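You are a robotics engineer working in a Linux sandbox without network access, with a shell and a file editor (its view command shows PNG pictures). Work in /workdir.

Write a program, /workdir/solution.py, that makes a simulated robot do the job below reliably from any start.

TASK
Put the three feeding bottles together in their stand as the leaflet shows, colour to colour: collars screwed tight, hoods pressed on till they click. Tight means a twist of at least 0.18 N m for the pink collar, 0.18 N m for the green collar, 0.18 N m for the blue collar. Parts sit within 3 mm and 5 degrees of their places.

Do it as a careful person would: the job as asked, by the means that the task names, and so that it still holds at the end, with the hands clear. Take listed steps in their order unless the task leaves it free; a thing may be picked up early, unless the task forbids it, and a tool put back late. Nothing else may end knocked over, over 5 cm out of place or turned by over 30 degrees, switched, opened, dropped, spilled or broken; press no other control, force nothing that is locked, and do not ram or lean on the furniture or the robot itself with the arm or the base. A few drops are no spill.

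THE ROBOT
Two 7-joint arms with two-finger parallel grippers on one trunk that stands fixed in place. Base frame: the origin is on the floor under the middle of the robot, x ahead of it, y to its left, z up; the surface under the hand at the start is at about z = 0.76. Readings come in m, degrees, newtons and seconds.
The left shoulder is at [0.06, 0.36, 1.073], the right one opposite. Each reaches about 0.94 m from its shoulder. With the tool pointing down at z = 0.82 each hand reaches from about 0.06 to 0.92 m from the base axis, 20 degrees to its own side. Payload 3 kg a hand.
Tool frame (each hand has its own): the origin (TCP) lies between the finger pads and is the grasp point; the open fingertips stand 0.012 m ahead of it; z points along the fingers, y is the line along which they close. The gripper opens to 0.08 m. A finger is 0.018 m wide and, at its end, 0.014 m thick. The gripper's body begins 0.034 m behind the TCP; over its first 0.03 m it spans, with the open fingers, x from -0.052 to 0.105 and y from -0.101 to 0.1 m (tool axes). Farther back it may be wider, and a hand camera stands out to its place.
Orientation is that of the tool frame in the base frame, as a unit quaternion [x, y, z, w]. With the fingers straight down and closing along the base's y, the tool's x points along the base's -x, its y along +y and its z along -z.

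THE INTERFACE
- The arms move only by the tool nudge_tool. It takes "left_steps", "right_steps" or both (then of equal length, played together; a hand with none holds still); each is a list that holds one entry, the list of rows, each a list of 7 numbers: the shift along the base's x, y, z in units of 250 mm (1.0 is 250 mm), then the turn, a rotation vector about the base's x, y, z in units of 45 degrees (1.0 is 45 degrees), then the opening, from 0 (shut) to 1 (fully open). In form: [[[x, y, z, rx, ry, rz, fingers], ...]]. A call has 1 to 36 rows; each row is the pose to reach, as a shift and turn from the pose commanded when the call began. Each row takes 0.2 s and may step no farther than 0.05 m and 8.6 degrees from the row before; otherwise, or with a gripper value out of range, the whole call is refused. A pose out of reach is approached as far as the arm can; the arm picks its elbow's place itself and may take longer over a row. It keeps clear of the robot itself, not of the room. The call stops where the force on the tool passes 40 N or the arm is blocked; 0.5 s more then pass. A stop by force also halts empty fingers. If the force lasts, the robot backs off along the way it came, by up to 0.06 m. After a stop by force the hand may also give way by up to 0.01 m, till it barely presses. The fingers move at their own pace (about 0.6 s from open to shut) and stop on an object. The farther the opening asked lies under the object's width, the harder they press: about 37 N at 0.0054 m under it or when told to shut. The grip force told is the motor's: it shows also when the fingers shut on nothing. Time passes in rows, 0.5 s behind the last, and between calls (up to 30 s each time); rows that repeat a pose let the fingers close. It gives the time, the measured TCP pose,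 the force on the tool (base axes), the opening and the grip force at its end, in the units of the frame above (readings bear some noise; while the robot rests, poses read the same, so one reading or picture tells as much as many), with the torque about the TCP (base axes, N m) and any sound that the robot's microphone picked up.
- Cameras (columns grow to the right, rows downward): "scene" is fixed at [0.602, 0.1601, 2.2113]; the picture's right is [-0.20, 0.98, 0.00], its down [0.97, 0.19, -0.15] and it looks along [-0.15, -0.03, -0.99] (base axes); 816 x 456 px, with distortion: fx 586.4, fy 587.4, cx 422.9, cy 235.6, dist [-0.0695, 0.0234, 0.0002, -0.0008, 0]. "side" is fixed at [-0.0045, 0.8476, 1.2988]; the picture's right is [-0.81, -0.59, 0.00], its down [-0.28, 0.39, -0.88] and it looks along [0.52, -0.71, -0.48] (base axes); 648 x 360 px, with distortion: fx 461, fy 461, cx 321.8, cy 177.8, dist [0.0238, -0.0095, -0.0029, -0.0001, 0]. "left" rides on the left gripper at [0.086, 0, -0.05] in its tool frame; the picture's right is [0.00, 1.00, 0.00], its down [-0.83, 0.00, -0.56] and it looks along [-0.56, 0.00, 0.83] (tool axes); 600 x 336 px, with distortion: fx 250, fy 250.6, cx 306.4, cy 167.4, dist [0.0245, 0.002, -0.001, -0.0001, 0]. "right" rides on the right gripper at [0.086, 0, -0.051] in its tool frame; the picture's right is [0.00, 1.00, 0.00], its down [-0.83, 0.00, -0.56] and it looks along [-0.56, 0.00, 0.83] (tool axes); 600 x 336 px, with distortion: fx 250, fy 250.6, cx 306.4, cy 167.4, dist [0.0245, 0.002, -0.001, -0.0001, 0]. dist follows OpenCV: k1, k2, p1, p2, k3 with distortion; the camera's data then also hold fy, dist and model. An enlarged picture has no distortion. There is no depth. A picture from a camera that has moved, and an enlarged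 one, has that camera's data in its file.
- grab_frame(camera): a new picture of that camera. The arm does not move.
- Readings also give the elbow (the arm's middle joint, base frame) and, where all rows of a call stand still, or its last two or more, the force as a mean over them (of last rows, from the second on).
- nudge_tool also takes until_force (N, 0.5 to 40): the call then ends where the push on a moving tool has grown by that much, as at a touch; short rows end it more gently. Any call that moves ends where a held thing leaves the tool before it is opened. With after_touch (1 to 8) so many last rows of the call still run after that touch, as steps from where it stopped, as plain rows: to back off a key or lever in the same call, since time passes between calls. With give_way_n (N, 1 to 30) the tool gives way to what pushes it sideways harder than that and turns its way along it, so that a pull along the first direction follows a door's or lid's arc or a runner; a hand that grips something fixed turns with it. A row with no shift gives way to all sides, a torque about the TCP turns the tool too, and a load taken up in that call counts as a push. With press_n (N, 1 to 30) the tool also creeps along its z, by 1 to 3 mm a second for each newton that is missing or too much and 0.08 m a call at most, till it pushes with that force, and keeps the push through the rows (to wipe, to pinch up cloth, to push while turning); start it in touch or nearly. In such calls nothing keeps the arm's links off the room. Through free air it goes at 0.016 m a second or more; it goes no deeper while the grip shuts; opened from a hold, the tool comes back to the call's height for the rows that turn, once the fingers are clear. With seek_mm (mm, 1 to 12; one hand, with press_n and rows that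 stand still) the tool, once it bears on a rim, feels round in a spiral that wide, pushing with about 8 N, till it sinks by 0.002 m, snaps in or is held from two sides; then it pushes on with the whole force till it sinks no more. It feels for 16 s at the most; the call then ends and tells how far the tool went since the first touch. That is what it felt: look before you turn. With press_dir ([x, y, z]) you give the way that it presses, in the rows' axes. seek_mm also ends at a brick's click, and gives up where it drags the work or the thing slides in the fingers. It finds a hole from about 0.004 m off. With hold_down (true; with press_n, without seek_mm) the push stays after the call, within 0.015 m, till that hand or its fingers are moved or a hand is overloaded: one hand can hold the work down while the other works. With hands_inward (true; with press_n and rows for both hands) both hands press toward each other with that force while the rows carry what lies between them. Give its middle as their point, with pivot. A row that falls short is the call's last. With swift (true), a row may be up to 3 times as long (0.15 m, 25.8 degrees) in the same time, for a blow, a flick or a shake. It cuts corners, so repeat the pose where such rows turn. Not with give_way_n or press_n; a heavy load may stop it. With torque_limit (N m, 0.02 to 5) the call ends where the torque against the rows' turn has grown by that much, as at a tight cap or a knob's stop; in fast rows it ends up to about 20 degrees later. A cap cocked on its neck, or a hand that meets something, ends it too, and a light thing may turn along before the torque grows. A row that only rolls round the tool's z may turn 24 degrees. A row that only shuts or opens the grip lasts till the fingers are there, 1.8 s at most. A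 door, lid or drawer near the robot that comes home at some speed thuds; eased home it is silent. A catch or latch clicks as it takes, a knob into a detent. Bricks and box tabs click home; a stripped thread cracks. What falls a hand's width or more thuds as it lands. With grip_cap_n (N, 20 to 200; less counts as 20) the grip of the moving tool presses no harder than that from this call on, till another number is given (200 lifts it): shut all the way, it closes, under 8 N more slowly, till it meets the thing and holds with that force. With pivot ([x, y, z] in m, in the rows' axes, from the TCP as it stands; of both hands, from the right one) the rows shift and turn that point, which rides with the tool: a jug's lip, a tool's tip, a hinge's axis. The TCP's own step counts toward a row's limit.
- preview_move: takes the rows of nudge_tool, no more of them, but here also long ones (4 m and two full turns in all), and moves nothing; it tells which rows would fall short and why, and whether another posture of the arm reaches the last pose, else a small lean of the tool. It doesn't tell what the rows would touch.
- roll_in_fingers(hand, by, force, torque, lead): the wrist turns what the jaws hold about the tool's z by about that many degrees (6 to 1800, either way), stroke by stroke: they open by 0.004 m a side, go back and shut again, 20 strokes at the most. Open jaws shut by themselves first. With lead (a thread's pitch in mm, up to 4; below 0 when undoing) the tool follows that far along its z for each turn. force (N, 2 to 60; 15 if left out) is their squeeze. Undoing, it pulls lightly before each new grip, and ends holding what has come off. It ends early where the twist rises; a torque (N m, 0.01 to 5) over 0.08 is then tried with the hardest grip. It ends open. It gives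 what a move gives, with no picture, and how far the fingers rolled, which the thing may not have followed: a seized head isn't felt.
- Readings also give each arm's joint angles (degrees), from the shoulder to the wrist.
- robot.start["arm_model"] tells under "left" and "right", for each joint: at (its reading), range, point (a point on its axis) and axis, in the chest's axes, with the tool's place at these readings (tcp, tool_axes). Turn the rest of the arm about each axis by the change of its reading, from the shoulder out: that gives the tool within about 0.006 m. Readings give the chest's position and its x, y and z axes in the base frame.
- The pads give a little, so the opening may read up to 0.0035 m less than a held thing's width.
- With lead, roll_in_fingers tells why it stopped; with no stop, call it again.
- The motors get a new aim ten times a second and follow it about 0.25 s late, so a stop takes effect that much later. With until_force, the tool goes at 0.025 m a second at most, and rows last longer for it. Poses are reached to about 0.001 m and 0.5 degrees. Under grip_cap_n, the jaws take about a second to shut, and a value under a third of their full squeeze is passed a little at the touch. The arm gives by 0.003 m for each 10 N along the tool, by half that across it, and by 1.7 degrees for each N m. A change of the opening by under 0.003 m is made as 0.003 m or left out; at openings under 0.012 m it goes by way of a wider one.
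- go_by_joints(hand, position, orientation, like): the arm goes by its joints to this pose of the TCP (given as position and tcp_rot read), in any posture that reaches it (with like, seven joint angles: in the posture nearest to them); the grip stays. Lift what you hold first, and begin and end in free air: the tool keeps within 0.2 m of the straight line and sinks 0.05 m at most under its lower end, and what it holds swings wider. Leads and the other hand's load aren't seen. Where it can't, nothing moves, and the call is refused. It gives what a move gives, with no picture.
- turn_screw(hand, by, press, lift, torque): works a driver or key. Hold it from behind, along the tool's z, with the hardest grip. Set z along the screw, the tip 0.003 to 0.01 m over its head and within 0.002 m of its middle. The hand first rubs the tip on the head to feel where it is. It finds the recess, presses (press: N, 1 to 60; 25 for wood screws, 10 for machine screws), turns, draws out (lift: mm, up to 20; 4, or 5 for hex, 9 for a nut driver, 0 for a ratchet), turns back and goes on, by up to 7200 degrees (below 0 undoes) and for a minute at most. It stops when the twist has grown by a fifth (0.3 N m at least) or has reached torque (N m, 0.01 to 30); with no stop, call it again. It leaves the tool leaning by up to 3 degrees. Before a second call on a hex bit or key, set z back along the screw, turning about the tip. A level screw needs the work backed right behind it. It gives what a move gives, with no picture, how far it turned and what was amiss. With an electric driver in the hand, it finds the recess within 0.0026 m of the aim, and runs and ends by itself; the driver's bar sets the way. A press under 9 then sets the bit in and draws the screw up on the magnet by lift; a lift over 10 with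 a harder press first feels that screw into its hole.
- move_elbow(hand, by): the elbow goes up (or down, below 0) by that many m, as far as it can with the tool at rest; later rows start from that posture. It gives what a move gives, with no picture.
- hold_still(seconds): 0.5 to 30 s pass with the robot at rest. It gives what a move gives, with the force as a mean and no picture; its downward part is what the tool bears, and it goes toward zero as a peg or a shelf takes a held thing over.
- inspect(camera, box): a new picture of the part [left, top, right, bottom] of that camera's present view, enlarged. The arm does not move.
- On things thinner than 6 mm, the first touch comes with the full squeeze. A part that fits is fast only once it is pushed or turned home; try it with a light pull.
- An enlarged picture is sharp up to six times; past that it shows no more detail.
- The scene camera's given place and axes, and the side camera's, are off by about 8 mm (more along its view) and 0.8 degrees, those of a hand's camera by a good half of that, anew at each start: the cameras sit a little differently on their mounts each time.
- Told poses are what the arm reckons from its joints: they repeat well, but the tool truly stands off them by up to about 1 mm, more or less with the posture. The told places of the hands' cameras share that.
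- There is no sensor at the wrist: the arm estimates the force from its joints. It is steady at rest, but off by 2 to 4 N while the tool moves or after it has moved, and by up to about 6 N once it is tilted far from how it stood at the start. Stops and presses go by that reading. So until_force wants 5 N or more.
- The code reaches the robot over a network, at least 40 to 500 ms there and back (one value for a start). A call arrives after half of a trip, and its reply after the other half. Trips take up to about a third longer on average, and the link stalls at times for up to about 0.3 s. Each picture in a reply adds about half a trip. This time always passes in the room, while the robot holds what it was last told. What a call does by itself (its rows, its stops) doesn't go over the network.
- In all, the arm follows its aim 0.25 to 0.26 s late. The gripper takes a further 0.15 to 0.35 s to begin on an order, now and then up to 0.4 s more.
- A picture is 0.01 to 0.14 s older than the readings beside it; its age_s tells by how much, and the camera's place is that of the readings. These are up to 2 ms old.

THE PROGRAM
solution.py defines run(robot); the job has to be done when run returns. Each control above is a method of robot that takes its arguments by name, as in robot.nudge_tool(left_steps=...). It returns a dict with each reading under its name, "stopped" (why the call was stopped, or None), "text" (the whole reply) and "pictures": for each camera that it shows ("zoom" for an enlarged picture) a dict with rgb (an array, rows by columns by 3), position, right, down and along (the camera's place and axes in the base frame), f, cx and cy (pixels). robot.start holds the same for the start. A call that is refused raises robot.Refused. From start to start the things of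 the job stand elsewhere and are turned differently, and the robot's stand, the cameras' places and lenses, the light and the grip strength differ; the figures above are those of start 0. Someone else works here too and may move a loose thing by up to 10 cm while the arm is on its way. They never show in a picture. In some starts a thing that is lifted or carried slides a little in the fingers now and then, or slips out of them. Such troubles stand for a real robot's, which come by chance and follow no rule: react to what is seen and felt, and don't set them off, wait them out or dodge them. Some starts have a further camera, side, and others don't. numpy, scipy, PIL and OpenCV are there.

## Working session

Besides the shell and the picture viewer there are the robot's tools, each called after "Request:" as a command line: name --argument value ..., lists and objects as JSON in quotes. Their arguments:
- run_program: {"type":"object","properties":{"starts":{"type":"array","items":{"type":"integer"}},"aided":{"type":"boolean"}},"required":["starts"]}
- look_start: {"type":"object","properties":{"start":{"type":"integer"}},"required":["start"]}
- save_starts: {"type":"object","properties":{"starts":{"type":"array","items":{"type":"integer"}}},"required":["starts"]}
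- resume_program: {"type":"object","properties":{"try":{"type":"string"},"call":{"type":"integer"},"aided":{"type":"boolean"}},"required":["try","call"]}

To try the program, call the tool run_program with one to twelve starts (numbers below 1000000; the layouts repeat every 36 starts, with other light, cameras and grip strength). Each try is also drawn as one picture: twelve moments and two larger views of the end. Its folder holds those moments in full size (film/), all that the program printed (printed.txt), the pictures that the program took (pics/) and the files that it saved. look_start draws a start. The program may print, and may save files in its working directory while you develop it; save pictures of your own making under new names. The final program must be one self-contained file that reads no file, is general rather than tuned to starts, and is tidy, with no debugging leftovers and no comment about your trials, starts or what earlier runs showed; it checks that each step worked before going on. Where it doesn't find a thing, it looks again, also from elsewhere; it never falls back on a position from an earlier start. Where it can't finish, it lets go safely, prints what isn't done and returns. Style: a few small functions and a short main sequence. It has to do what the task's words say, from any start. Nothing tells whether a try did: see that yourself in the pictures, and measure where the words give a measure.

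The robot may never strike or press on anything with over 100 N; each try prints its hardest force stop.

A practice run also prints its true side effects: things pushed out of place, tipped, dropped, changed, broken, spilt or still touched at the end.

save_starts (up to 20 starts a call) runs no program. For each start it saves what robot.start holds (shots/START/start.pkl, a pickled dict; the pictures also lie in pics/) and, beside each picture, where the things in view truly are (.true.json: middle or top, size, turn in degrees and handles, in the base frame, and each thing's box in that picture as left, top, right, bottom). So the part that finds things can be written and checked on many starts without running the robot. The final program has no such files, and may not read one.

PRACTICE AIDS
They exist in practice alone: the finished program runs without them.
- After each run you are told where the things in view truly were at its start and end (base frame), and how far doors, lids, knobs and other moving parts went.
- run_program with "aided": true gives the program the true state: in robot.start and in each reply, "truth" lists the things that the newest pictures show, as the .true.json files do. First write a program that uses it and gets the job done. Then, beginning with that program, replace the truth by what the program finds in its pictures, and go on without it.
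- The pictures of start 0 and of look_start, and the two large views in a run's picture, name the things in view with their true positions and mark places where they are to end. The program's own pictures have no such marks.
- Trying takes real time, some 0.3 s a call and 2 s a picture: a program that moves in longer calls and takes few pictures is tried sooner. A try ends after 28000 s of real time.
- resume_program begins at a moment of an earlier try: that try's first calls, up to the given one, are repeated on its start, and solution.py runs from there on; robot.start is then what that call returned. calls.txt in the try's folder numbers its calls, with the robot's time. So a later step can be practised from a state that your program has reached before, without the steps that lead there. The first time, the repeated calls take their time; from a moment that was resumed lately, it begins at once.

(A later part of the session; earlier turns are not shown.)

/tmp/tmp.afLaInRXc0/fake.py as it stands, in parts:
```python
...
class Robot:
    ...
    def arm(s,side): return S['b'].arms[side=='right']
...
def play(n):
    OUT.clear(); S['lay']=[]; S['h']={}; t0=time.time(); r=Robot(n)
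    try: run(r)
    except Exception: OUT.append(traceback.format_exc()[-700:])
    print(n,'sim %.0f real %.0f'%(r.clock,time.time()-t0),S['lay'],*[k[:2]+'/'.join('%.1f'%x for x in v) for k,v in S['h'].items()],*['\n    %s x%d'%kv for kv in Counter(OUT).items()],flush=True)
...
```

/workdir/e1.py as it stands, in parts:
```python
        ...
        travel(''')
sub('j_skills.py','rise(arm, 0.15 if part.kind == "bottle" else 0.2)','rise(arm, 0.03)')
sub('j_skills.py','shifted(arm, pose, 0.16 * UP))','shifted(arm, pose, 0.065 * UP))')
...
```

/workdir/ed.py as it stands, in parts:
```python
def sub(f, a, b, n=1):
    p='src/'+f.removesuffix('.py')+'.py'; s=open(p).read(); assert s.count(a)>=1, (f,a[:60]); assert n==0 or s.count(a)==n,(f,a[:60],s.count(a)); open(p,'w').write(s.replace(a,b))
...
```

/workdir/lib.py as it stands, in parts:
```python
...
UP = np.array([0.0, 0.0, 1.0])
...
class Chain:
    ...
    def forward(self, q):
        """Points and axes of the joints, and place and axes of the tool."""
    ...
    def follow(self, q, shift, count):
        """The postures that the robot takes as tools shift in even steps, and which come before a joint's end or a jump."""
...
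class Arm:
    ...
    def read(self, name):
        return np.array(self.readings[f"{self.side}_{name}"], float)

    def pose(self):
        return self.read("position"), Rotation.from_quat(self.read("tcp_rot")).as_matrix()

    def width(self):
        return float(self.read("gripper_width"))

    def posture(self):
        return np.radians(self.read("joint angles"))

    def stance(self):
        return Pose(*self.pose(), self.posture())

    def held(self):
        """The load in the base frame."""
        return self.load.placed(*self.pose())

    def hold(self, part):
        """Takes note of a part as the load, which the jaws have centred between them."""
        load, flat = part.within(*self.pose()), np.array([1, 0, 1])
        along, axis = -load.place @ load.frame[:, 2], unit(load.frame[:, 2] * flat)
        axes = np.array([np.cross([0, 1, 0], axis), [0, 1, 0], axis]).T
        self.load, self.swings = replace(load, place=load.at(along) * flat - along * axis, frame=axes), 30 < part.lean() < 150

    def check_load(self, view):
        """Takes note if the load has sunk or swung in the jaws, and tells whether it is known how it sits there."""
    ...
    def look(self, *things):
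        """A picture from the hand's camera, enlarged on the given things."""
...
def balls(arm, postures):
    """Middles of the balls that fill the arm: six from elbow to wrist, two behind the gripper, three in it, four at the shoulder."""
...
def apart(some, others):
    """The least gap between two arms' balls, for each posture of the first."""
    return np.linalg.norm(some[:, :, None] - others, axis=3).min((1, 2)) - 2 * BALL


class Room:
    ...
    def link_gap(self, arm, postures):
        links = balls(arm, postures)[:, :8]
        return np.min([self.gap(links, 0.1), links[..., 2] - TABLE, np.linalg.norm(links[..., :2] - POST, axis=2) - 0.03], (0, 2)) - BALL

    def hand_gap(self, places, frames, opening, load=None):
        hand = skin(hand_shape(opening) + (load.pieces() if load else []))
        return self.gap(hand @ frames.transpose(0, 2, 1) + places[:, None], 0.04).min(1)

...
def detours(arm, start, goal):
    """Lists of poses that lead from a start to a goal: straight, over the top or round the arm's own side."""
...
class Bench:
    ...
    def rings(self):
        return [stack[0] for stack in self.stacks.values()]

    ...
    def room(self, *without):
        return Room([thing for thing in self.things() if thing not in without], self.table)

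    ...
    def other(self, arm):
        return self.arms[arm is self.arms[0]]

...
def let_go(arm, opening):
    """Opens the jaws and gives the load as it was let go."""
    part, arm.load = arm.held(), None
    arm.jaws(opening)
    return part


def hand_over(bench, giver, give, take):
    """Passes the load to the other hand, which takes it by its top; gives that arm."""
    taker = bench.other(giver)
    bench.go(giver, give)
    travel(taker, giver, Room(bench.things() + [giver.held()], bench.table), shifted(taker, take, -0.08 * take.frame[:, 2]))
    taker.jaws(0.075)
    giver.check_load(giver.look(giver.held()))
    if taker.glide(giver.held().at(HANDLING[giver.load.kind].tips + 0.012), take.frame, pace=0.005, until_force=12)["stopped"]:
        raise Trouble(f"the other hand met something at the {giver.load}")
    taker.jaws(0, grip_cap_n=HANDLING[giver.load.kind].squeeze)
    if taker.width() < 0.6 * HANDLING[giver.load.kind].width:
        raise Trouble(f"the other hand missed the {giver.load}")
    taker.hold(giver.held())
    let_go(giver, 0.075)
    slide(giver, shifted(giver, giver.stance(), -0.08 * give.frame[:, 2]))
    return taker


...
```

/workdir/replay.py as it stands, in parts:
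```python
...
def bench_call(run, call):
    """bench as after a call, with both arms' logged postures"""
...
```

View /workdir/runs/035_start62/film.png

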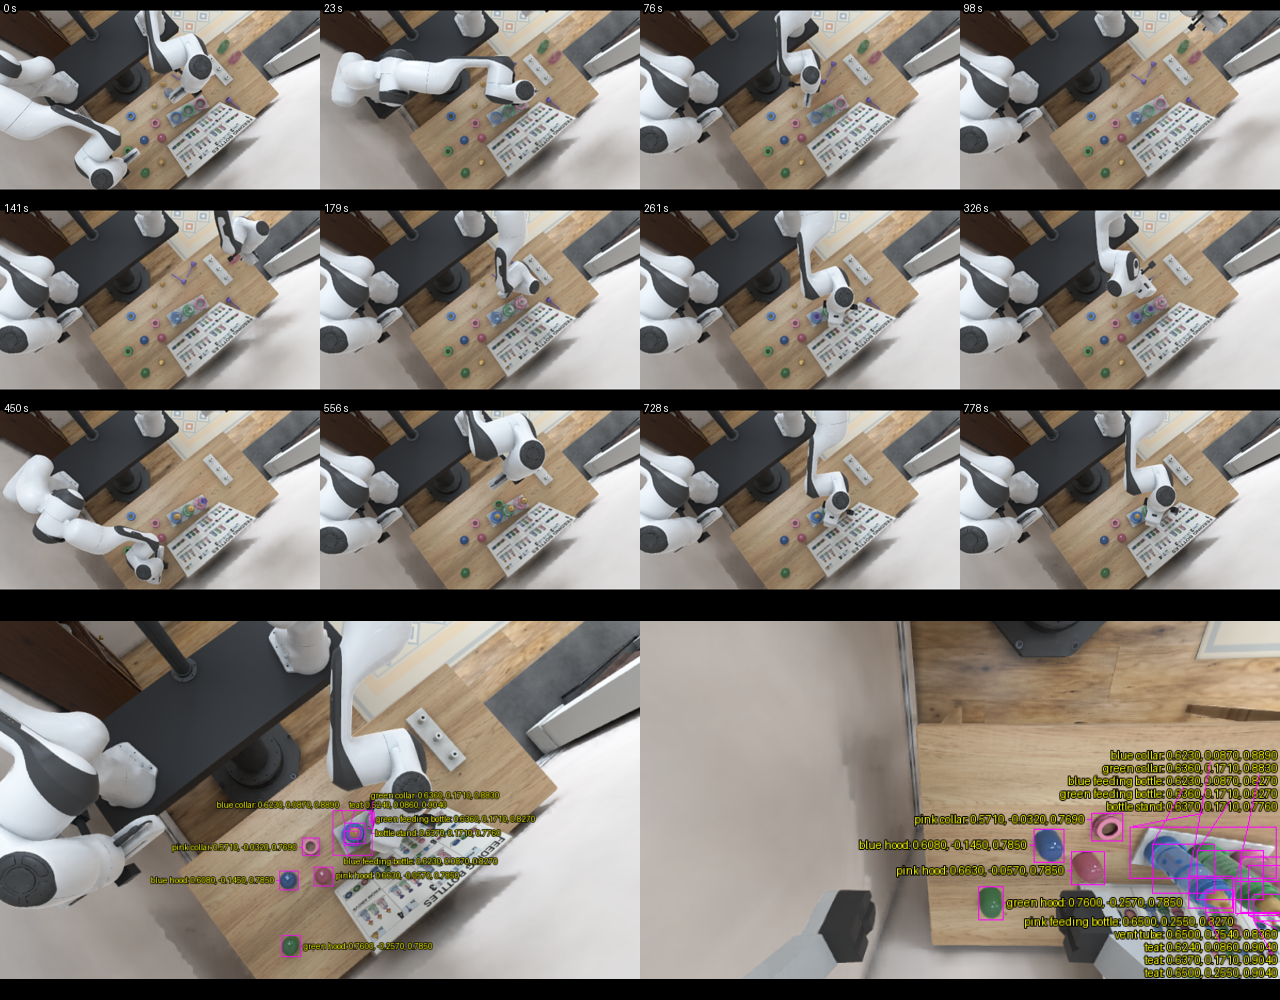

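```bash
cd /workdir; python3 - <<'E'
from ed import *
sub('j_skills','''    giver.check_load(giver.look(giver.held()))
''','')
sub('j_skills','''    taker.hold(giver.held())
    let_go(giver, 0.075)
''','''    taker.hold(let_go(giver, 0.075))
    taker.swings = False
''')
E
./build.sh lib.py; cat > t38.py <<'E'
import os; os.environ['T']='1'
import fake, lib, sys
from fake import *
from builtins import print
np.set_printoptions(suppress=True,linewidth=200)
class Stop(BaseException): pass
_tr=lib.travel
def travel(arm,other,room,goal):
    s=arm.stance()
    try: _tr(arm,other,room,goal)
    except Trouble:
        print([f.name for f in traceback.extract_stack()][3:], arm.side,s.place.round(3),np.degrees(s.posture).round(),'->',arm.pose()[0].round(3),np.degrees(arm.posture()).round(),'goal',goal.place.round(3),np.degrees(goal.posture).round(),'other',other.pose()[0].round(3))
        o=balls(other,other.posture()[None])
        for way in detours(arm,s,goal):
            Q=np.vstack([np.linspace(a.posture,b.posture,30) for a,b in zip([s,*way],way)])
            print([p.place.round(2).tolist() for p in way],'hand %.0f link %.0f other %.0f'%(1000*room.hand_gap(*arm.chain.forward(Q)[2:],arm.width()).min(),1000*room.link_gap(arm,Q).min(),1000*apart(balls(arm,Q),o).min()))
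        raise Stop
lib.travel=travel
_tw=lib.tightening_way
def tw(b,c,*w):
    r=_tw(b,c,*w); print(c,round(r[0],1),*([r[1].side,r[2].place.round(3),np.degrees(r[2].posture).round(),r[2].frame[:,2].round(2)] if len(r)>1 else []),[r.place[:2].round(3).tolist() for r in b.rings()]); return r
lib.tightening_way=tw
try: play(int(sys.argv[1]))
except Stop: pass
E
python3 t38.py 23
```

```text
blue 3.1 left [0.418 0.033 0.836] [109.  45. -40. 146.  59. -26.  21.] [ 0.77 -0.01 -0.64] [[0.433, 0.205], [0.431, 0.119], [0.429, 0.033]]
blue 3.1 left [0.418 0.033 0.836] [109.  45. -40. 146.  59. -26.  21.] [ 0.77 -0.01 -0.64] [[0.433, 0.205], [0.431, 0.119], [0.429, 0.033]]
blue 3.1 left [0.418 0.033 0.836] [109.  45. -40. 146.  59. -26.  21.] [ 0.77 -0.01 -0.64] [[0.433, 0.205], [0.431, 0.119], [0.429, 0.033]]
['recover', 'withdraw', 'park', 'travel'] left [0.387 0.034 0.889] [129.  43. -54. 148.  82. -16.   3.] -> [0.387 0.034 0.899] [134.  46. -59. 148.  87. -12.  -2.] goal [0.37 0.5  1.17] [-22. -34.   0. 135.  -4.  88. -22.] other [ 0.38 -0.31  1.17]
[[0.37, 0.5, 1.17]] hand 0 link 35 other 179
[[0.48, 0.12, 1.23], [0.37, 0.5, 1.17]] hand 0 link 40 other 104
[[0.39, 0.03, 0.89], [0.37, 0.5, 1.17]] hand 0 link 35 other 179
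[[0.37, 0.5, 1.23], [0.37, 0.5, 1.17]] hand 0 link 40 other 179
[[0.39, 0.03, 0.89], [0.37, 0.5, 1.23], [0.37, 0.5, 1.17]] hand 0 link 40 other 179
[[0.48, 0.12, 1.2], [0.37, 0.5, 1.17]] hand 0 link 40 other 123
[[0.39, 0.03, 0.89], [0.37, 0.5, 1.17]] hand 0 link 35 other 179
[[0.37, 0.5, 1.2], [0.37, 0.5, 1.17]] hand 0 link 40 other 179
[[0.39, 0.03, 0.89], [0.37, 0.5, 1.2], [0.37, 0.5, 1.17]] hand 0 link 40 other 179
[[0.48, 0.27, 1.0], [0.37, 0.5, 1.17]] hand 0 link 40 other 179
[[0.39, 0.12, 0.95], [0.37, 0.5, 1.17]] hand 0 link 40 other 179
[[0.37, 0.65, 1.17], [0.37, 0.5, 1.17]] hand 0 link 30 other 179
[[0.39, 0.12, 0.95], [0.37, 0.65, 1.17], [0.37, 0.5, 1.17]] hand 0 link 40 other 179
[[0.48, 0.27, 1.2], [0.37, 0.5, 1.17]] hand 0 link 40 other 160
[[0.39, 0.04, 0.9], [0.37, 0.5, 1.17]] hand 0 link 34 other 179
[[0.37, 0.65, 1.2], [0.37, 0.5, 1.17]] hand 0 link 36 other 179
[[0.39, 0.04, 0.9], [0.37, 0.65, 1.2], [0.37, 0.5, 1.17]] hand 0 link 38 other 179
```

```bash
cd /workdir; cat > t39.py <<'E'
from replay import *
np.set_printoptions(suppress=True,linewidth=200)
b=bench_call('034_start64',646); a=b.arms[0]
q=np.radians([[109.,45,-40,146,59,-26,21]]); z=a.chain.forward(q)[3][0][:,2]
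P,g=a.chain.follow(q,-.04*z,9); print(np.degrees(P[:,0]).round(),g[:,0])
P,g=a.chain.follow(P[-1],.1*UP,12); print(np.degrees(P[:,0]).round(),g[:,0],a.walls.link_gap(a,P[:,0]),apart(balls(a,P[:,0]),a.keep_off))
P,g=a.chain.follow(q,.12*UP,6); print(np.degrees(P[:,0]).round(),g[:,0],a.walls.link_gap(a,P[:,0]),apart(balls(a,P[:,0]),a.keep_off))
print(np.degrees([a.chain.least,a.chain.most]))
E
python3 t39.py
```

```text
[[109.  45. -40. 146.  59. -26.  21.]
 [110.  45. -41. 146.  60. -26.  20.]
 [112.  44. -41. 147.  61. -25.  20.]
 [113.  44. -42. 147.  63. -25.  19.]
 [115.  44. -43. 148.  64. -24.  18.]
 [116.  44. -44. 148.  65. -23.  17.]
 [118.  43. -45. 148.  67. -23.  16.]
 [120.  43. -46. 148.  68. -22.  15.]
 [122.  43. -47. 149.  70. -21.  14.]] [ True  True  True  True  True  True  True  True  True]
[[122.  43. -47. 149.  70. -21.  14.]
 [124.  43. -49. 149.  72. -19.  12.]
 [128.  44. -52. 149.  75. -17.   9.]
 [131.  45. -56. 149.  78. -14.   7.]
 [136.  48. -61. 149.  81. -10.   6.]
 [141.  52. -65. 150.  80.  -5.   7.]
 [144.  54. -68. 151.  78.  -2.   9.]
 [146.  55. -71. 152.  77.   1.  11.]
 [148.  56. -73. 152.  75.   3.  12.]
 [150.  57. -76. 153.  73.   5.  13.]
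 [151.  58. -78. 153.  72.   7.  14.]
 [153.  59. -80. 154.  70.   8.  14.]] [ True  True  True  True  True  True  True  True  True  True  True  True] [0.04 0.04 0.04 0.04 0.04 0.04 0.04 0.04 0.04 0.04 0.04 0.04] [0.18966156 0.18688888 0.18413775 0.18159432 0.18055428 0.18311158 0.18664676 0.18987445 0.19281062 0.19397133 0.19320927 0.19247047]
[[109.  45. -40. 146.  59. -26.  21.]
 [114.  43. -45. 147.  63. -23.  17.]
 [120.  42. -51. 147.  67. -19.  11.]
 [129.  44. -60. 148.  73. -13.   7.]
 [138.  49. -69. 148.  75.  -4.   6.]
 [144.  54. -76. 150.  72.   2.   8.]] [ True  True  True  True  True  True] [0.04       0.04       0.04       0.04       0.03938539 0.04      ] [0.20277985 0.19588472 0.18972963 0.18446844 0.18325515 0.18782932]
[[-157.12450646  -92.12450646 -157.12450646   38.96113007 -157.12450646  -26.12450646 -202.12450646]
 [ 157.12450646   92.12450646  157.12450646  169.98929543  157.12450646  172.12450646  112.12450646]]
```

```bash
cd /workdir; python3 - <<'E'
s=open('t38.py').read()
s=s.replace("        o=balls(","        P,g=arm.chain.follow(s.posture[None],.04*UP,9); print(np.degrees(P[:,0]).round(),g[:,0],arm.walls.link_gap(arm,P[:,0]),apart(balls(arm,P[:,0]),arm.keep_off))\n        o=balls(")
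open('t38.py','w').write(s)
E
python3 t38.py 23 | sed -n 4,16p; timeout 300 python3 t38.py 19 | head -8
```

```text
['recover', 'withdraw', 'park', 'travel'] left [0.387 0.034 0.889] [129.  43. -54. 148.  82. -16.   3.] -> [0.387 0.034 0.899] [134.  46. -59. 148.  87. -12.  -2.] goal [0.37 0.5  1.17] [-22. -34.   0. 135.  -4.  88. -22.] other [ 0.38 -0.31  1.17]
[[129.  43. -54. 148.  82. -16.   3.]
 [132.  44. -56. 148.  85. -14.   0.]
 [134.  46. -59. 147.  88. -12.  -3.]
 [137.  48. -62. 148.  88.  -9.  -1.]
 [142.  53. -66. 150.  83.  -3.   6.]
 [144.  54. -68. 151.  81.  -1.   7.]
 [145.  55. -69. 151.  80.   0.   9.]
 [146.  56. -71. 152.  79.   1.  10.]
 [147.  56. -72. 152.  77.   2.  10.]] [ True  True False False False False False False False] [0.04 0.04 0.04 0.04 0.04 0.04 0.04 0.04 0.04] [0.17853697 0.17614265 0.1738363  0.17593272 0.18271264 0.18543169 0.18759582 0.18956325 0.19138562]
[[0.37, 0.5, 1.17]] hand 0 link 35 other 179
[[0.48, 0.12, 1.23], [0.37, 0.5, 1.17]] hand 0 link 40 other 104
[[0.39, 0.03, 0.89], [0.37, 0.5, 1.17]] hand 0 link 35 other 179
```

```bash
cd /workdir && wc -l src/* && cat src/a_head.py src/b_shapes.py src/e_chain.py
```

```text
   47 src/a_head.py
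   78 src/b_shapes.py
  146 src/c_view.py
   97 src/d_find.py
   70 src/e_chain.py
  163 src/f_arm.py
  180 src/g_room.py
  231 src/h_bench.py
  226 src/i_plan.py
  244 src/j_skills.py
  117 src/k_screw.py
   62 src/m_main.py
 1661 total
"""Assemble three feeding bottles in their stand: bottles, vent tubes, teats, collars, hoods."""
import contextlib
import copy
import itertools
from collections import Counter
from dataclasses import dataclass, replace
from functools import partial

import cv2
import numpy as np
from scipy.spatial import ConvexHull, KDTree
from scipy.spatial.transform import Rotation

TABLE = 0.76
UP = np.array([0.0, 0.0, 1.0])
LEVEL = np.array([1.0, 1.0, 0.0])
COLOURS = ("pink", "green", "blue")


def unit(v):
    return v / np.linalg.norm(v, axis=-1, keepdims=True)


def turn(vector):
    """Rotation matrix of a rotation vector in radians."""
    return Rotation.from_rotvec(vector).as_matrix()


def aligning(a, b):
    """The least rotation that takes the direction a to b."""
    axis = np.cross(a, b)
    return turn(axis * np.arctan2(np.linalg.norm(axis), a @ b) / (np.linalg.norm(axis) + 1e-12))


def heading(degrees):
    return np.array([np.cos(np.radians(degrees)), np.sin(np.radians(degrees)), 0.0])


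def azimuth(direction):
    return np.degrees(np.arctan2(direction[1], direction[0]))


def pointing(yaw, tilt=0.0):
    """Tool axes with the fingers down, leant forward by tilt and then turned by yaw (degrees)."""
    return Rotation.from_euler("ZY", [yaw, -tilt], degrees=True).as_matrix() @ np.diag([-1.0, 1.0, -1.0])


def turned(*profiles):
    """Convex pieces of a solid of revolution, each given by (height, radius) pairs in mm."""
    angles = np.linspace(0, 2 * np.pi, 48, endpoint=False)
    return [np.array([[r * np.cos(a), r * np.sin(a), h] for h, r in profile for a in angles]) / 1000 for profile in profiles]


def box(xs, ys, zs):
    """Corners of a box, given by its spans in mm."""
    return np.array(list(itertools.product(xs, ys, zs))) / 1000


SHAPES = {
    "ring": turned([(10, 34.5), (32, 34.5)]),
    "bottle": turned([(0, 27.3), (85, 27.8), (98, 20.7)], [(98, 20.7), (114, 20.7)]),
    "tube": turned([(0, 4), (74, 4)], [(74, 4), (88, 16), (99, 16)], [(99, 20), (102, 20)]),
    "flange": turned([(99, 20), (102, 20)]),
    "teat": turned([(0, 11.5), (4.7, 11.5)], [(4.7, 20), (7.9, 20)], [(7.9, 14.4), (15.7, 14.4), (22, 13), (25.7, 10.8), (30.7, 5.7)],
                   [(30.7, 5.2), (37.7, 5.8), (44.2, 2.6)]),
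    "nipple": turned([(11, 14.4), (15.7, 14.4), (22, 13), (25.7, 10.8), (30.7, 5.7)], [(30.7, 5.2), (37.7, 5.8), (44.2, 2.6)]),
    "collar": turned([(0, 27), (11.3, 27)], [(11.3, 24), (19.3, 24)]),
    "ledge": turned([(18, 17)]),
    "hood": turned([(0, 27), (4, 27), (20, 26.2), (32, 25), (42, 21), (48, 16.5), (49.5, 12)]),
    "stand": [box((-130, 130), (-44, 44), (0, 10))],
    "rack": [box((-110, 110), (-35, 35), (0, 10))] + [turned([(10, 11), (42, 11)])[0] + [x, 0, 0] for x in (-0.075, 0, 0.075)],
    "leaflet": [np.array([[x, y, z] for y in (-0.215, 0.215) for x, z in ((-0.09, 0), (0.064, 0.266), (0.09, 0))])],
}
SHAPES["squeezed teat"] = [piece * [1, 0.73, 1] for piece in SHAPES["teat"]]


def hand_shape(opening):
    """Convex pieces of the gripper in its tool frame; the two fingers come first."""
    gap = 500 * opening
    finger = np.vstack([box((-9, 9), (gap, gap + 14), (-8, 12)), box((-11, 11), (gap + 6, gap + 26), (-34,))])
    return [finger, finger * [1, -1, 1], np.vstack([box((-19, 19), (-101, 101), (-34,)), box((-31, 31), (-103, 103), (-70, -100))]),
            box((-52, -28), (-25, 25), (-45, -85)), box((68, 105), (-16, 16), (-34, -70)), box((28, 80), (-12, 12), (-55, -100)),
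            turned([(-100, 46), (-150, 46)])[0]]


@dataclass(eq=False)
class Thing:
    """A rigid thing: the middle of its foot, and its axes with z from foot to top.

    match is the share of its outline that was seen; worked counts the steps done on it since it was put in place.
    """
    kind: str
    colour: str
    place: np.ndarray
    frame: np.ndarray
    match: float = 0.0
    worked: int = 0

    def __str__(self):
        return f"{self.colour} {self.kind}" if self.colour in COLOURS else self.kind

    def pieces(self):
        return [piece @ self.frame.T + self.place for piece in SHAPES[self.kind]]

    def at(self, height):
        return self.place + height * self.frame[:, 2]

    def middle(self):
        heights = np.vstack(SHAPES[self.kind])[:, 2]
        return self.at((heights.min() + heights.max()) / 2)

    def lean(self):
        """Degrees between its axis and the vertical."""
        return np.degrees(np.arccos(np.clip(self.frame[2, 2], -1, 1)))

    def placed(self, place, frame):
        """The thing, known in a frame at this pose, in the outer frame."""
        return self.moved(place, frame, np.zeros(3))

    def within(self, place, frame):
        """The thing in a frame at this pose."""
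        return self.moved(-place, frame.T, place)

    def moved(self, shift, spin, pivot):
        return replace(self, place=spin @ (self.place - pivot) + pivot + shift, frame=spin @ self.frame)
class Chain:
    """Kinematics of one arm, for many postures at once (joint angles in radians)."""

    def __init__(self, model, chest):
        self.at, (self.low, self.high) = np.radians(model["at"]), np.radians(model["range"]).T
        self.points, self.axes = np.array(model["point"]) + chest, unit(np.array(model["axis"]))
        self.tcp, self.tool = np.array(model["tcp"]) + chest, np.array(model["tool_axes"]).T
        self.cross = [np.cross(np.eye(3), axis) for axis in self.axes]
        self.least, self.most = self.low + 0.12, self.high - 0.12
        self.least[3], self.most[3] = 0.68, self.high[3] - 0.07

    def forward(self, q):
        """Points and axes of the joints, and place and axes of the tool."""
        R, t = np.tile(np.eye(3), (len(q), 1, 1)), np.zeros((len(q), 3))
        points, axes = [], []
        for angle, point, axis, K in zip((q - self.at).T[:, :, None, None], self.points, self.axes, self.cross):
            points.append(R @ point + t)
            axes.append(R @ axis)
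            R = R @ (np.eye(3) + np.sin(angle) * K + (1 - np.cos(angle)) * (K @ K))
            t = points[-1] - R @ point
        return np.stack(points, 1), np.stack(axes, 1), R @ self.tcp + t, R @ self.tool

    def toward(self, q, places, frames, stiff, pull=0.0):
        """One damped step of the joints toward poses, and which of these were already reached."""
        points, axes, tcp, R = self.forward(q)
        miss = np.concatenate([places - tcp, 0.3 * Rotation.from_matrix(frames @ R.transpose(0, 2, 1)).as_rotvec()], 1)
        J = np.concatenate([np.cross(axes, tcp[:, None] - points), 0.3 * axes], 2)
        change = np.linalg.solve(J @ J.transpose(0, 2, 1) + stiff[..., None] * np.eye(7), J @ miss[:, :, None] + pull)[:, :, 0]
        return q + change / np.maximum(1, np.abs(change).max(1, keepdims=True) / 0.5), np.linalg.norm(miss, axis=1) < 0.001

    def refine(self, start, places, frames):
        """Postures near the given ones, with the elbow swung about as far aside, that reach the poses; and which of them do reach."""
        q = start
        for step in range(31):
            leash = 0.02 * np.eye(7)[2] * (step < 22)
            stiff = leash + (0.004 if step < 22 else 0.0002) + 5.0 * ((q <= self.least) | (q >= self.most)) * (step % 3 > 0)
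            q, reached = self.toward(q, places, frames, stiff, (leash * (start - q))[:, :, None])
            q = np.clip(q, self.least, self.most)
        return q, reached

    def follow(self, q, shift, count):
        """The postures that the robot takes as tools shift in even steps, and which come before a joint's end or a jump."""
        (places, frames), postures, smooth = self.forward(q)[2:], [q], [np.ones(len(q), bool)]
        least, most = np.minimum(self.least - 0.06, q), np.maximum(self.most + 0.06, q)
        for share in np.linspace(0, 1, count)[1:]:
            for _ in range(3):
                q, reached = self.toward(q, places + share * shift, frames, np.full(7, 0.0002))
            smooth.append(smooth[-1] & reached & ((least <= q) & (q <= most) & (np.abs(q - postures[-1]) < 0.4)).all(1))
            postures.append(q)
        return np.array(postures), np.array(smooth)

    def strain(self, q):
        """How awkward postures are: elbow swung aside, wrist twisted, joints near their ends."""
        near_end = np.maximum(0, 0.45 - np.minimum(q - self.low, self.high - q))
        twist = 0.1 * q[..., 4] ** 2 + 10 * np.maximum(0, np.abs(q[..., 4]) - 2.0) ** 2
        return q[..., 2] ** 2 + twist + 12 * (near_end ** 2).sum(-1) + 0.3 * np.maximum(0, 1.1 - q[..., 3])

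    def inverse(self, places, frames, swivel=0.0):
        """The easiest posture for each pose, and its strain (infinite if out of reach); near the shoulder the elbow may swing wide."""
        middle, reach = (self.low[6] + self.high[6]) / 2, places - 0.2 * frames[:, :, 2] - self.points[0]
        swivels = (swivel, -1.3, 1.3) if np.linalg.norm(places[:, :2] - self.points[0, :2], axis=1).min() < 0.28 else (swivel,)
        seeds = np.array([[0, 0.2 + 0.8 * abs(aside), aside, 1.9, twist, 1.0, middle + roll]
                          for aside in swivels for twist in (-1.2, 1.2) for roll in (-1.9, 0, 1.9)])
        q = np.tile(seeds, (len(places), 1, 1))
        q[:, :, 0] = (self.axes[0, 2] * np.arctan2(reach[:, 1], reach[:, 0]))[:, None] - seeds[:, 2]
        q, reached = self.refine(q.reshape(-1, 7), places.repeat(len(seeds), 0), frames.repeat(len(seeds), 0))
        strain = np.where(reached, self.strain(q), np.inf).reshape(len(places), -1)
        return q.reshape(len(places), -1, 7)[np.arange(len(places)), strain.argmin(1)], strain.min(1)
```

```bash
cd /workdir && cat src/f_arm.py src/g_room.py
```

```text
class Trouble(Exception):
    """A step did not go as it should."""


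@dataclass
class Pose:
    """A pose of the tool with the posture that reaches it and what it costs in awkwardness and lack of room."""
    place: np.ndarray
    frame: np.ndarray
    posture: np.ndarray
    opening: float = 0.08
    cost: float = 0.0
    number: int = 0


class Arm:
    """One arm with its gripper and camera.

    load is the part that it holds, in the tool frame, and swings tells that it was taken lying, so that it may pivot in the jaws;
    home is the pose in which it waits, keep_off the space that the other arm fills in its own, and walls the empty room;
    way_back is a pose that it came through, if it has just been blocked;
    strain is how far the tool has been pushed off its commanded place;
    whim is how much chance may sway the choice of its poses, so that a step that keeps failing is tried in other ways.
    """

    def __init__(self, robot, side, readings):
        self.robot, self.side, self.readings = robot, side, readings
        self.chain = Chain(robot.start["arm_model"][side], np.array(robot.start["chest position"]))
        self.inward = 1 if side == "right" else -1
        self.opening, self.mount, self.strain = 0.08, np.zeros(6), np.zeros(3)
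        self.load = self.wood = self.home = self.keep_off = self.way_back = None
        self.walls = Room([], None)
        self.whim, self.clicked, self.swings = 0.0, False, False
        self.lens = View(robot.start["pictures"][side], np.zeros(2), self.mount).within(*self.pose())

    def read(self, name):
        return np.array(self.readings[f"{self.side}_{name}"], float)

    def pose(self):
        return self.read("position"), Rotation.from_quat(self.read("tcp_rot")).as_matrix()

    def width(self):
        return float(self.read("gripper_width"))

    def posture(self):
        return np.radians(self.read("joint angles"))

    def stance(self):
        return Pose(*self.pose(), self.posture())

    def held(self):
        """The load in the base frame."""
        return self.load.placed(*self.pose())

    def hold(self, part):
        """Takes note of a part as the load, which the jaws have centred between them."""
        load, flat = part.within(*self.pose()), np.array([1, 0, 1])
        along, axis = -load.place @ load.frame[:, 2], unit(load.frame[:, 2] * flat)
        axes = np.array([np.cross([0, 1, 0], axis), [0, 1, 0], axis]).T
        self.load, self.swings = replace(load, place=load.at(along) * flat - along * axis, frame=axes), 30 < part.lean() < 150

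    def check_load(self, view):
        """Takes note if the load has sunk or swung in the jaws, and tells whether it is known how it sits there."""
        load, view = self.load, view.within(*self.pose())
        model = replace(load, kind="squeezed teat") if load.kind == "teat" else load
        if not self.swings:
            seen, = fit([replace(model, place=np.zeros(3), frame=np.eye(3))], [view.within(load.place, load.frame)], SINKS, 0.012)
            if seen.match > 0.4 and seen.place[2] * self.held().frame[2, 2] < -0.0015:
                self.load = replace(load, place=load.at(seen.place[2] - 0.001))
            if seen.match > 0.6 and load.kind != "bottle":
                self.load.place[1] = np.clip(load.place[1] + 0.8 * seen.place[1], -0.002, 0.002)
            return True
        best, = fit([model], [view], SHIFTS, 0.012)
        down, needed = -self.pose()[1][2] * [1, 0, 1], best.match + 0.12
        for drop, angle in itertools.product((0, 0.007), np.radians(range(-60, 61, 15))) if best.match < 0.8 else ():
            seen, = fit([model.moved(drop * down, turn([0, angle, 0]), np.zeros(3))], [view], SWINGS, 0.012)
            best = seen if seen.match > max(needed, best.match) else best
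        if best.match > 0.5 and np.linalg.norm(best.place - load.place) > 0.003:
            self.load = replace(best, kind=load.kind, place=best.place * [1, 0, 1])
        return best.match > 0.65

    def order(self, control, **arguments):
        before, reply = self.stance(), getattr(self.robot, control)(**arguments)
        self.readings.update(reply)
        self.way_back = self.halfway(before, self.stance()) if "blocked" in (reply["stopped"] or "") else None
        self.strain, self.clicked = np.zeros(3), bool(self.load) and (self.clicked or "heard: snap" in reply["text"])
        if "left the tool" in (reply["stopped"] or "") or self.load and self.width() < 0.004:
            lost, self.load = self.load, None
            raise Trouble(f"the {lost or 'part'} slipped out of the fingers")
        if reply["stopped"] and not {"until_force", "torque_limit", "seek_mm"} & set(arguments):
            raise Trouble(reply["stopped"])
        return reply

    def nudge(self, shift=(0, 0, 0), spin=(0, 0, 0), rows=1, **options):
        """Shifts (m) and turns (degrees) the tool in even rows, and lets it come to rest."""
        whole, ease = np.append(np.divide(shift, 0.25), np.divide(spin, 45)), np.append(self.strain / 0.25, np.zeros(3))
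        steps = [[*(ease + whole * min(1, k / rows)).tolist(), self.opening / 0.08] for k in range(1, rows + 2)]
        return self.order("nudge_tool", **{f"{self.side}_steps": [steps]}, **options)

    def glide(self, place, frame=None, pace=0.02, **options):
        """Goes straight to a pose; pace is the length of a row."""
        now, axes = self.pose()
        spin = Rotation.from_matrix((axes if frame is None else frame) @ axes.T).as_rotvec(degrees=True)
        rows = max(np.linalg.norm(place - now) / pace, np.linalg.norm(spin) / 7, 1)
        reply = self.nudge(place - now, spin, min(35, int(np.ceil(rows))), **options)
        if not reply["stopped"] and np.linalg.norm(self.pose()[0] - place) > 0.007:
            raise Trouble("the arm fell short of its aim")
        return reply

    def touch(self, place):
        """Goes gently toward a place; tells whether something was met on the way."""
        return bool(self.glide(place, pace=0.005, until_force=7)["stopped"])

    def press(self, force, turn_by=0, rows=6, shift=(0, 0, 0), **options):
        """Pushes straight down with a force, turning about the vertical meanwhile; the next other move takes the push off."""
        self.strain = np.zeros(3)
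        reply = self.nudge(shift, turn_by * UP, rows, press_n=force, press_dir=[0, 0, -1], **options)
        if not reply["stopped"]:
            self.strain = 0.0006 * max(0, self.read("contact_force")[2]) * UP
        return reply

    def jaws(self, opening, **options):
        if self.strain.any():
            self.nudge()
        self.opening, before = float(np.clip(opening, 0, 0.08)), self.pose()[0]
        self.nudge(**options)
        if np.linalg.norm(self.pose()[0] - before) > 0.002 and opening == 0:
            self.strain = self.pose()[0] - before

    def halfway(self, start, goal):
        """The pose between two others in a move by the joints."""
        posture = (start.posture + goal.posture) / 2
        return Pose(*(value[0] for value in self.chain.forward(posture[None])[2:]), posture)

    def strays(self, goal):
        """Whether the tool would get so far off the straight line, in a move by the joints, that the robot may choose a way of its own."""
        places = self.chain.forward(np.linspace(self.posture(), goal.posture, 24))[2]
        line = np.linspace(places[0], places[-1], 24)
        return KDTree(line).query(places)[0].max() > 0.13 or places[:, 2].min() < line[:, 2].min() - 0.03

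    def swing(self, pose, splits=3):
        """Goes to a pose by the joints; in stages if that way is far from straight, or refused as a whole."""
        try:
            if not (splits and self.strays(pose)):
                return self.order("go_by_joints", hand=self.side, position=pose.place.tolist(), like=np.degrees(pose.posture).tolist(),
                                  orientation=Rotation.from_matrix(pose.frame).as_quat().tolist())
        except self.robot.Refused:
            if not splits:
                raise
        for stage in (self.halfway(self.stance(), pose), pose):
            self.swing(stage, splits - 1)

    def look(self, *things):
        """A picture from the hand's camera, enlarged on the given things."""
        place, frame = self.pose()
        low, high = np.zeros(2), np.array(self.lens.clear.shape[::-1])
        if things:
            pixels = self.lens.project((np.vstack([p for thing in things for p in thing.pieces()]) - place) @ frame)
            low, high = np.clip(pixels.min(0) - 24, 0, high - 48), np.clip(pixels.max(0) + 24, 48, high)
        picture = self.robot.inspect(camera=self.side, box=np.int32([*low, *high]).tolist())["pictures"]["zoom"]
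        view, own = View(picture, self.wood, self.mount), hand_shape(self.width())[:2] + (self.load.pieces() if self.load else [])
        self.wood = view.wood
        return view.hiding([piece @ frame.T + place for piece in own])
BALL = 0.06
POST = np.array([-0.18, 0.0])


def skin(pieces):
    """Points about 7 mm apart on the surfaces of convex pieces."""
    points = []
    for piece in pieces:
        count = int(np.ptp(piece, axis=0).max() / 0.006) + 2
        mix = np.array([(i, j, count - i - j) for i in range(count + 1) for j in range(count + 1 - i)]) / count
        points.append((mix @ piece[ConvexHull(piece).simplices]).reshape(-1, 3))
    points = np.vstack(points)
    return np.vstack([points[np.unique(np.round(points / 0.007) @ [1, 1e3, 1e6], return_index=True)[1]], *pieces[:2]])


def balls(arm, postures):
    """Middles of the balls that fill the arm: six from elbow to wrist, two behind the gripper, three in it, four at the shoulder."""
    joints, axes, places, frames = arm.chain.forward(postures)
    shoulder, elbow, wrist, across = joints[:, 1], joints[:, 3], joints[:, 5], 0.065 * arm.inward * axes[:, 5]
    links = [elbow + 0.07 * axes[:, 3], elbow - 0.07 * axes[:, 3], (elbow + wrist) / 2, (elbow + 2 * wrist) / 3 + across, wrist + across, wrist]
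    hand = [(0, 0, -0.25), (0, 0, -0.19), (0.04, 0, -0.05), (0, 0.05, -0.05), (0, -0.05, -0.05)]
    base = [shoulder + 0.07 * axes[:, 1], shoulder - 0.07 * axes[:, 1], (shoulder + elbow) / 2, shoulder - 0.12 * UP]
    return np.stack(links + [places + frames @ point for point in hand] + base, 1)


def apart(some, others):
    """The least gap between two arms' balls, for each posture of the first."""
    return np.linalg.norm(some[:, :, None] - others, axis=3).min((1, 2)) - 2 * BALL


class Room:
    """How much free space there is round the things and the walls; all that lies under a thing counts as filled."""

    def __init__(self, things, table):
        tops = np.zeros(GRID.shape[:2])
        for piece in (piece for thing in things for piece in thing.pieces()):
            mask = np.zeros(tops.shape, np.uint8)
            paint(mask, (piece[:, 1::-1] - CORNER[::-1]) / CELL, 1)
            roofs = ConvexHull(piece).equations
            roofs = roofs[roofs[:, 2] > 0.2]
            heights = (-(GRID[mask > 0] @ roofs[:, :2].T + roofs[:, 3]) / roofs[:, 2]).min(1)
            tops[mask > 0] = np.maximum(tops[mask > 0], heights)
        if table:
            self.near_edge = table[0][0]
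            tops[(GRID[..., 0] > table[1][0]) | (GRID[..., 1] < table[0][1] - 0.145)] = 3
        self.free = np.array([cv2.distanceTransform(np.uint8(tops < TABLE + CELL * (layer + 0.5)), cv2.DIST_L2, 5) for layer in range(75)]) * CELL

    def gap(self, points, limit):
        """Distance from the points to the nearest obstacle, as far as limit."""
        cells = np.int32(np.round((points - np.append(CORNER, TABLE)) / CELL))
        rows, columns = np.moveaxis(np.clip(cells[..., :2], 0, np.array(GRID.shape[:2]) - 1), -1, 0)
        gaps = np.minimum(limit, 3 * (points[..., 2] - TABLE - 0.002))
        for down in range(int(limit / CELL)):
            layers = np.clip(cells[..., 2] - down, 0, len(self.free) - 1)
            gaps = np.minimum(gaps, np.hypot(self.free[layers, rows, columns], down * CELL))
        return gaps

    def link_gap(self, arm, postures):
        links = balls(arm, postures)[:, :8]
        return np.min([self.gap(links, 0.1), links[..., 2] - TABLE, np.linalg.norm(links[..., :2] - POST, axis=2) - 0.03], (0, 2)) - BALL

    def hand_gap(self, places, frames, opening, load=None):
        hand = skin(hand_shape(opening) + (load.pieces() if load else []))
        return self.gap(hand @ frames.transpose(0, 2, 1) + places[:, None], 0.04).min(1)

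    def margin(self, arm, postures, opening, load=None):
        """For each posture the least gap that the hand, its load and the links leave."""
        return np.minimum(self.hand_gap(*arm.chain.forward(postures)[2:], opening, load), self.link_gap(arm, postures))


def ranked(arm, room, places, frames, opening, costs=0.0, rise=0.0, swivel=0.0):
    """Those of the poses that the arm reaches, and can rise from, without touching anything; the best first."""
    def arm_gap(postures):
        return 0.55 * np.minimum(room.link_gap(arm, postures), apart(balls(arm, postures), arm.keep_off))

    margins = room.hand_gap(np.array(places), np.array(frames), opening)
    free = np.flatnonzero(margins > 0.003)
    if not len(free):
        return []
    places, frames, costs = np.array(places)[free], np.array(frames)[free], np.broadcast_to(costs, margins.shape)[free]
    postures, strains = arm.chain.inverse(places, frames, swivel)
    raised, smooth = arm.chain.follow(postures, rise * UP, 2 + int(rise / 0.03))
    margins = (smooth[-1] & (strains < np.inf)) * np.minimum.reduce([margins[free], arm_gap(postures), arm_gap(raised[-1])])
    across = np.maximum(0, arm.inward * (places[:, 1] - 0.14) - 0.14)
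    costs = costs + strains + 5 * np.maximum(0, 1 - margins / 0.022) ** 3 + 20 * across + 0.04 * np.abs(postures - arm.posture()).sum(1)
    costs += arm.whim * np.random.random(len(costs))
    return [Pose(places[k], frames[k], postures[k], opening, costs[k], free[k]) for k in np.argsort(costs) if margins[k] > 0.003]


def shifted(arm, pose, shift, room=None):
    """The pose shifted as far as the arm follows, clear of the walls and the other arm; given a room, clear of it and at ease."""
    count = 8 + int(np.linalg.norm(shift) / 0.025)
    postures, good = (values[:, 0] for values in arm.chain.follow(pose.posture[None], np.array(shift), count))
    gaps = np.minimum(arm.walls.link_gap(arm, postures), apart(balls(arm, postures), arm.keep_off))
    good &= gaps >= min(0.008, gaps[0] - 0.001)
    if room:
        good &= room.margin(arm, postures, arm.width(), arm.load) > 0.018
        good &= arm.chain.strain(postures) < arm.chain.strain(pose.posture) + 0.5
    last = max(0, good.cumprod().sum() - 1)
    return replace(pose, place=pose.place + np.multiply(shift, last / (count - 1)), posture=postures[last])


def drawn_back(arm, pose):
    """The pose from which a hand comes to a grip on a stack, and to which it withdraws."""
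    return shifted(arm, shifted(arm, pose, -0.04 * pose.frame[:, 2]), 0.1 * UP)


def slide(arm, pose):
    """Shifts the tool, at a gentle pace, to the place of a pose."""
    shift = pose.place - arm.pose()[0]
    if np.linalg.norm(shift) > 0.003:
        arm.nudge(shift, rows=min(35, 1 + int(np.linalg.norm(shift) / 0.022)))


def rise(arm, by):
    """Lifts the tool straight up, as far as the arm reaches."""
    slide(arm, shifted(arm, arm.stance(), max(0, by) * UP))


def level_way(arm, room, aim):
    """The poses of the level way over the table, straight or round a corner, that ends nearest to an aim."""
    start = arm.stance()
    shift = (aim - start.place) * LEVEL
    end = shifted(arm, start, shift, room)
    ways = [(np.linalg.norm((aim - end.place) * LEVEL), [end])]
    for share, aside in itertools.product((0.15, 0.5, 0.85), (0.07, -0.07, 0.13, -0.13)) if ways[0][0] > 0.14 else ():
        corner = shifted(arm, start, share * shift + aside * np.cross(UP, unit(shift)), room)
        if corner.place[0] > min(start.place[0], room.near_edge + 0.06):
            end = shifted(arm, corner, (aim - corner.place) * LEVEL, room)
            ways.append((np.linalg.norm((aim - end.place) * LEVEL) + 0.3 * abs(aside), [corner, end]))
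    return min(ways, key=lambda way: way[0])[1]


def carry(arm, room, aim):
    """Takes a load toward a place, lifting it only as far as it takes to clear what lies on the way."""
    for height in (0.03, 0.07, 0.145):
        climb = TABLE + height - np.vstack(arm.held().pieces())[:, 2].min()
        if climb > -0.015 and np.linalg.norm((aim - arm.pose()[0]) * LEVEL) > 0.02:
            rise(arm, climb)
            for pose in level_way(arm, room, aim):
                slide(arm, pose)
    rise(arm, aim[2] - arm.pose()[0][2])


def detours(arm, start, goal):
    """Lists of poses that lead from a start to a goal: straight, over the top or round the arm's own side."""
    yield [goal]
    poses = start, arm.halfway(start, goal), goal
    for far, aside, height in ((0.8, 0, max(start.place[2], goal.place[2]) + 0.06), (0.48, 0, 1.2), (0.48, 0.15, 1.0), (0.48, 0.15, 1.2)):
        first, between, last = (shifted(arm, pose, [min(0, far - pose.place[0]), -arm.inward * aside, max(0, height - pose.place[2])])
                                for pose in poses)
        yield from ([between, goal], [first, goal], [last, goal], [first, last, goal])


def route(arm, room, others, start, goal):
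    """The poses by which an arm best gets to a goal past the things and the other arm's balls, and by how much they lack room."""
    ways = []
    for way in detours(arm, start, goal):
        legs = [np.linspace(a.posture, b.posture, 30) for a, b in zip([start, *way], way)]
        gaps = np.minimum(room.margin(arm, np.vstack(legs), arm.width(), arm.load), apart(balls(arm, np.vstack(legs)), others))
        wanted = np.minimum(0.02, np.minimum(gaps[0] + 0.003 * np.arange(len(gaps)), gaps[-1] + 0.003 * np.arange(len(gaps))[::-1]))
        lack = min(0.01, gaps[0], gaps[-1]) - gaps.min()
        cost = (wanted - gaps).max() + 2 * max(0, lack) + 0.002 * len(legs)
        ways.append((cost, way, lack))
        if cost < 0.007:
            break
    return min(ways, key=lambda option: option[0])[1:]


def travel(arm, other, room, goal):
    """Goes to a pose in free air; where there is no way, it looks for one from farther up and out."""
    for _ in range(4):
        way, lack = route(arm, room, balls(other, other.posture()[None]), arm.stance(), goal)
        if lack < 0.005:
            for pose in way:
                arm.swing(pose)
            return
        rise(arm, min(0.04, 1.1 - arm.pose()[0][2]))
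        slide(arm, shifted(arm, arm.stance(), np.clip([0.48, 0.1 - 0.2 * arm.inward, 0] - arm.pose()[0], -0.06, 0.06) * LEVEL, room))
    raise Trouble("there is no free way for the arm")
```

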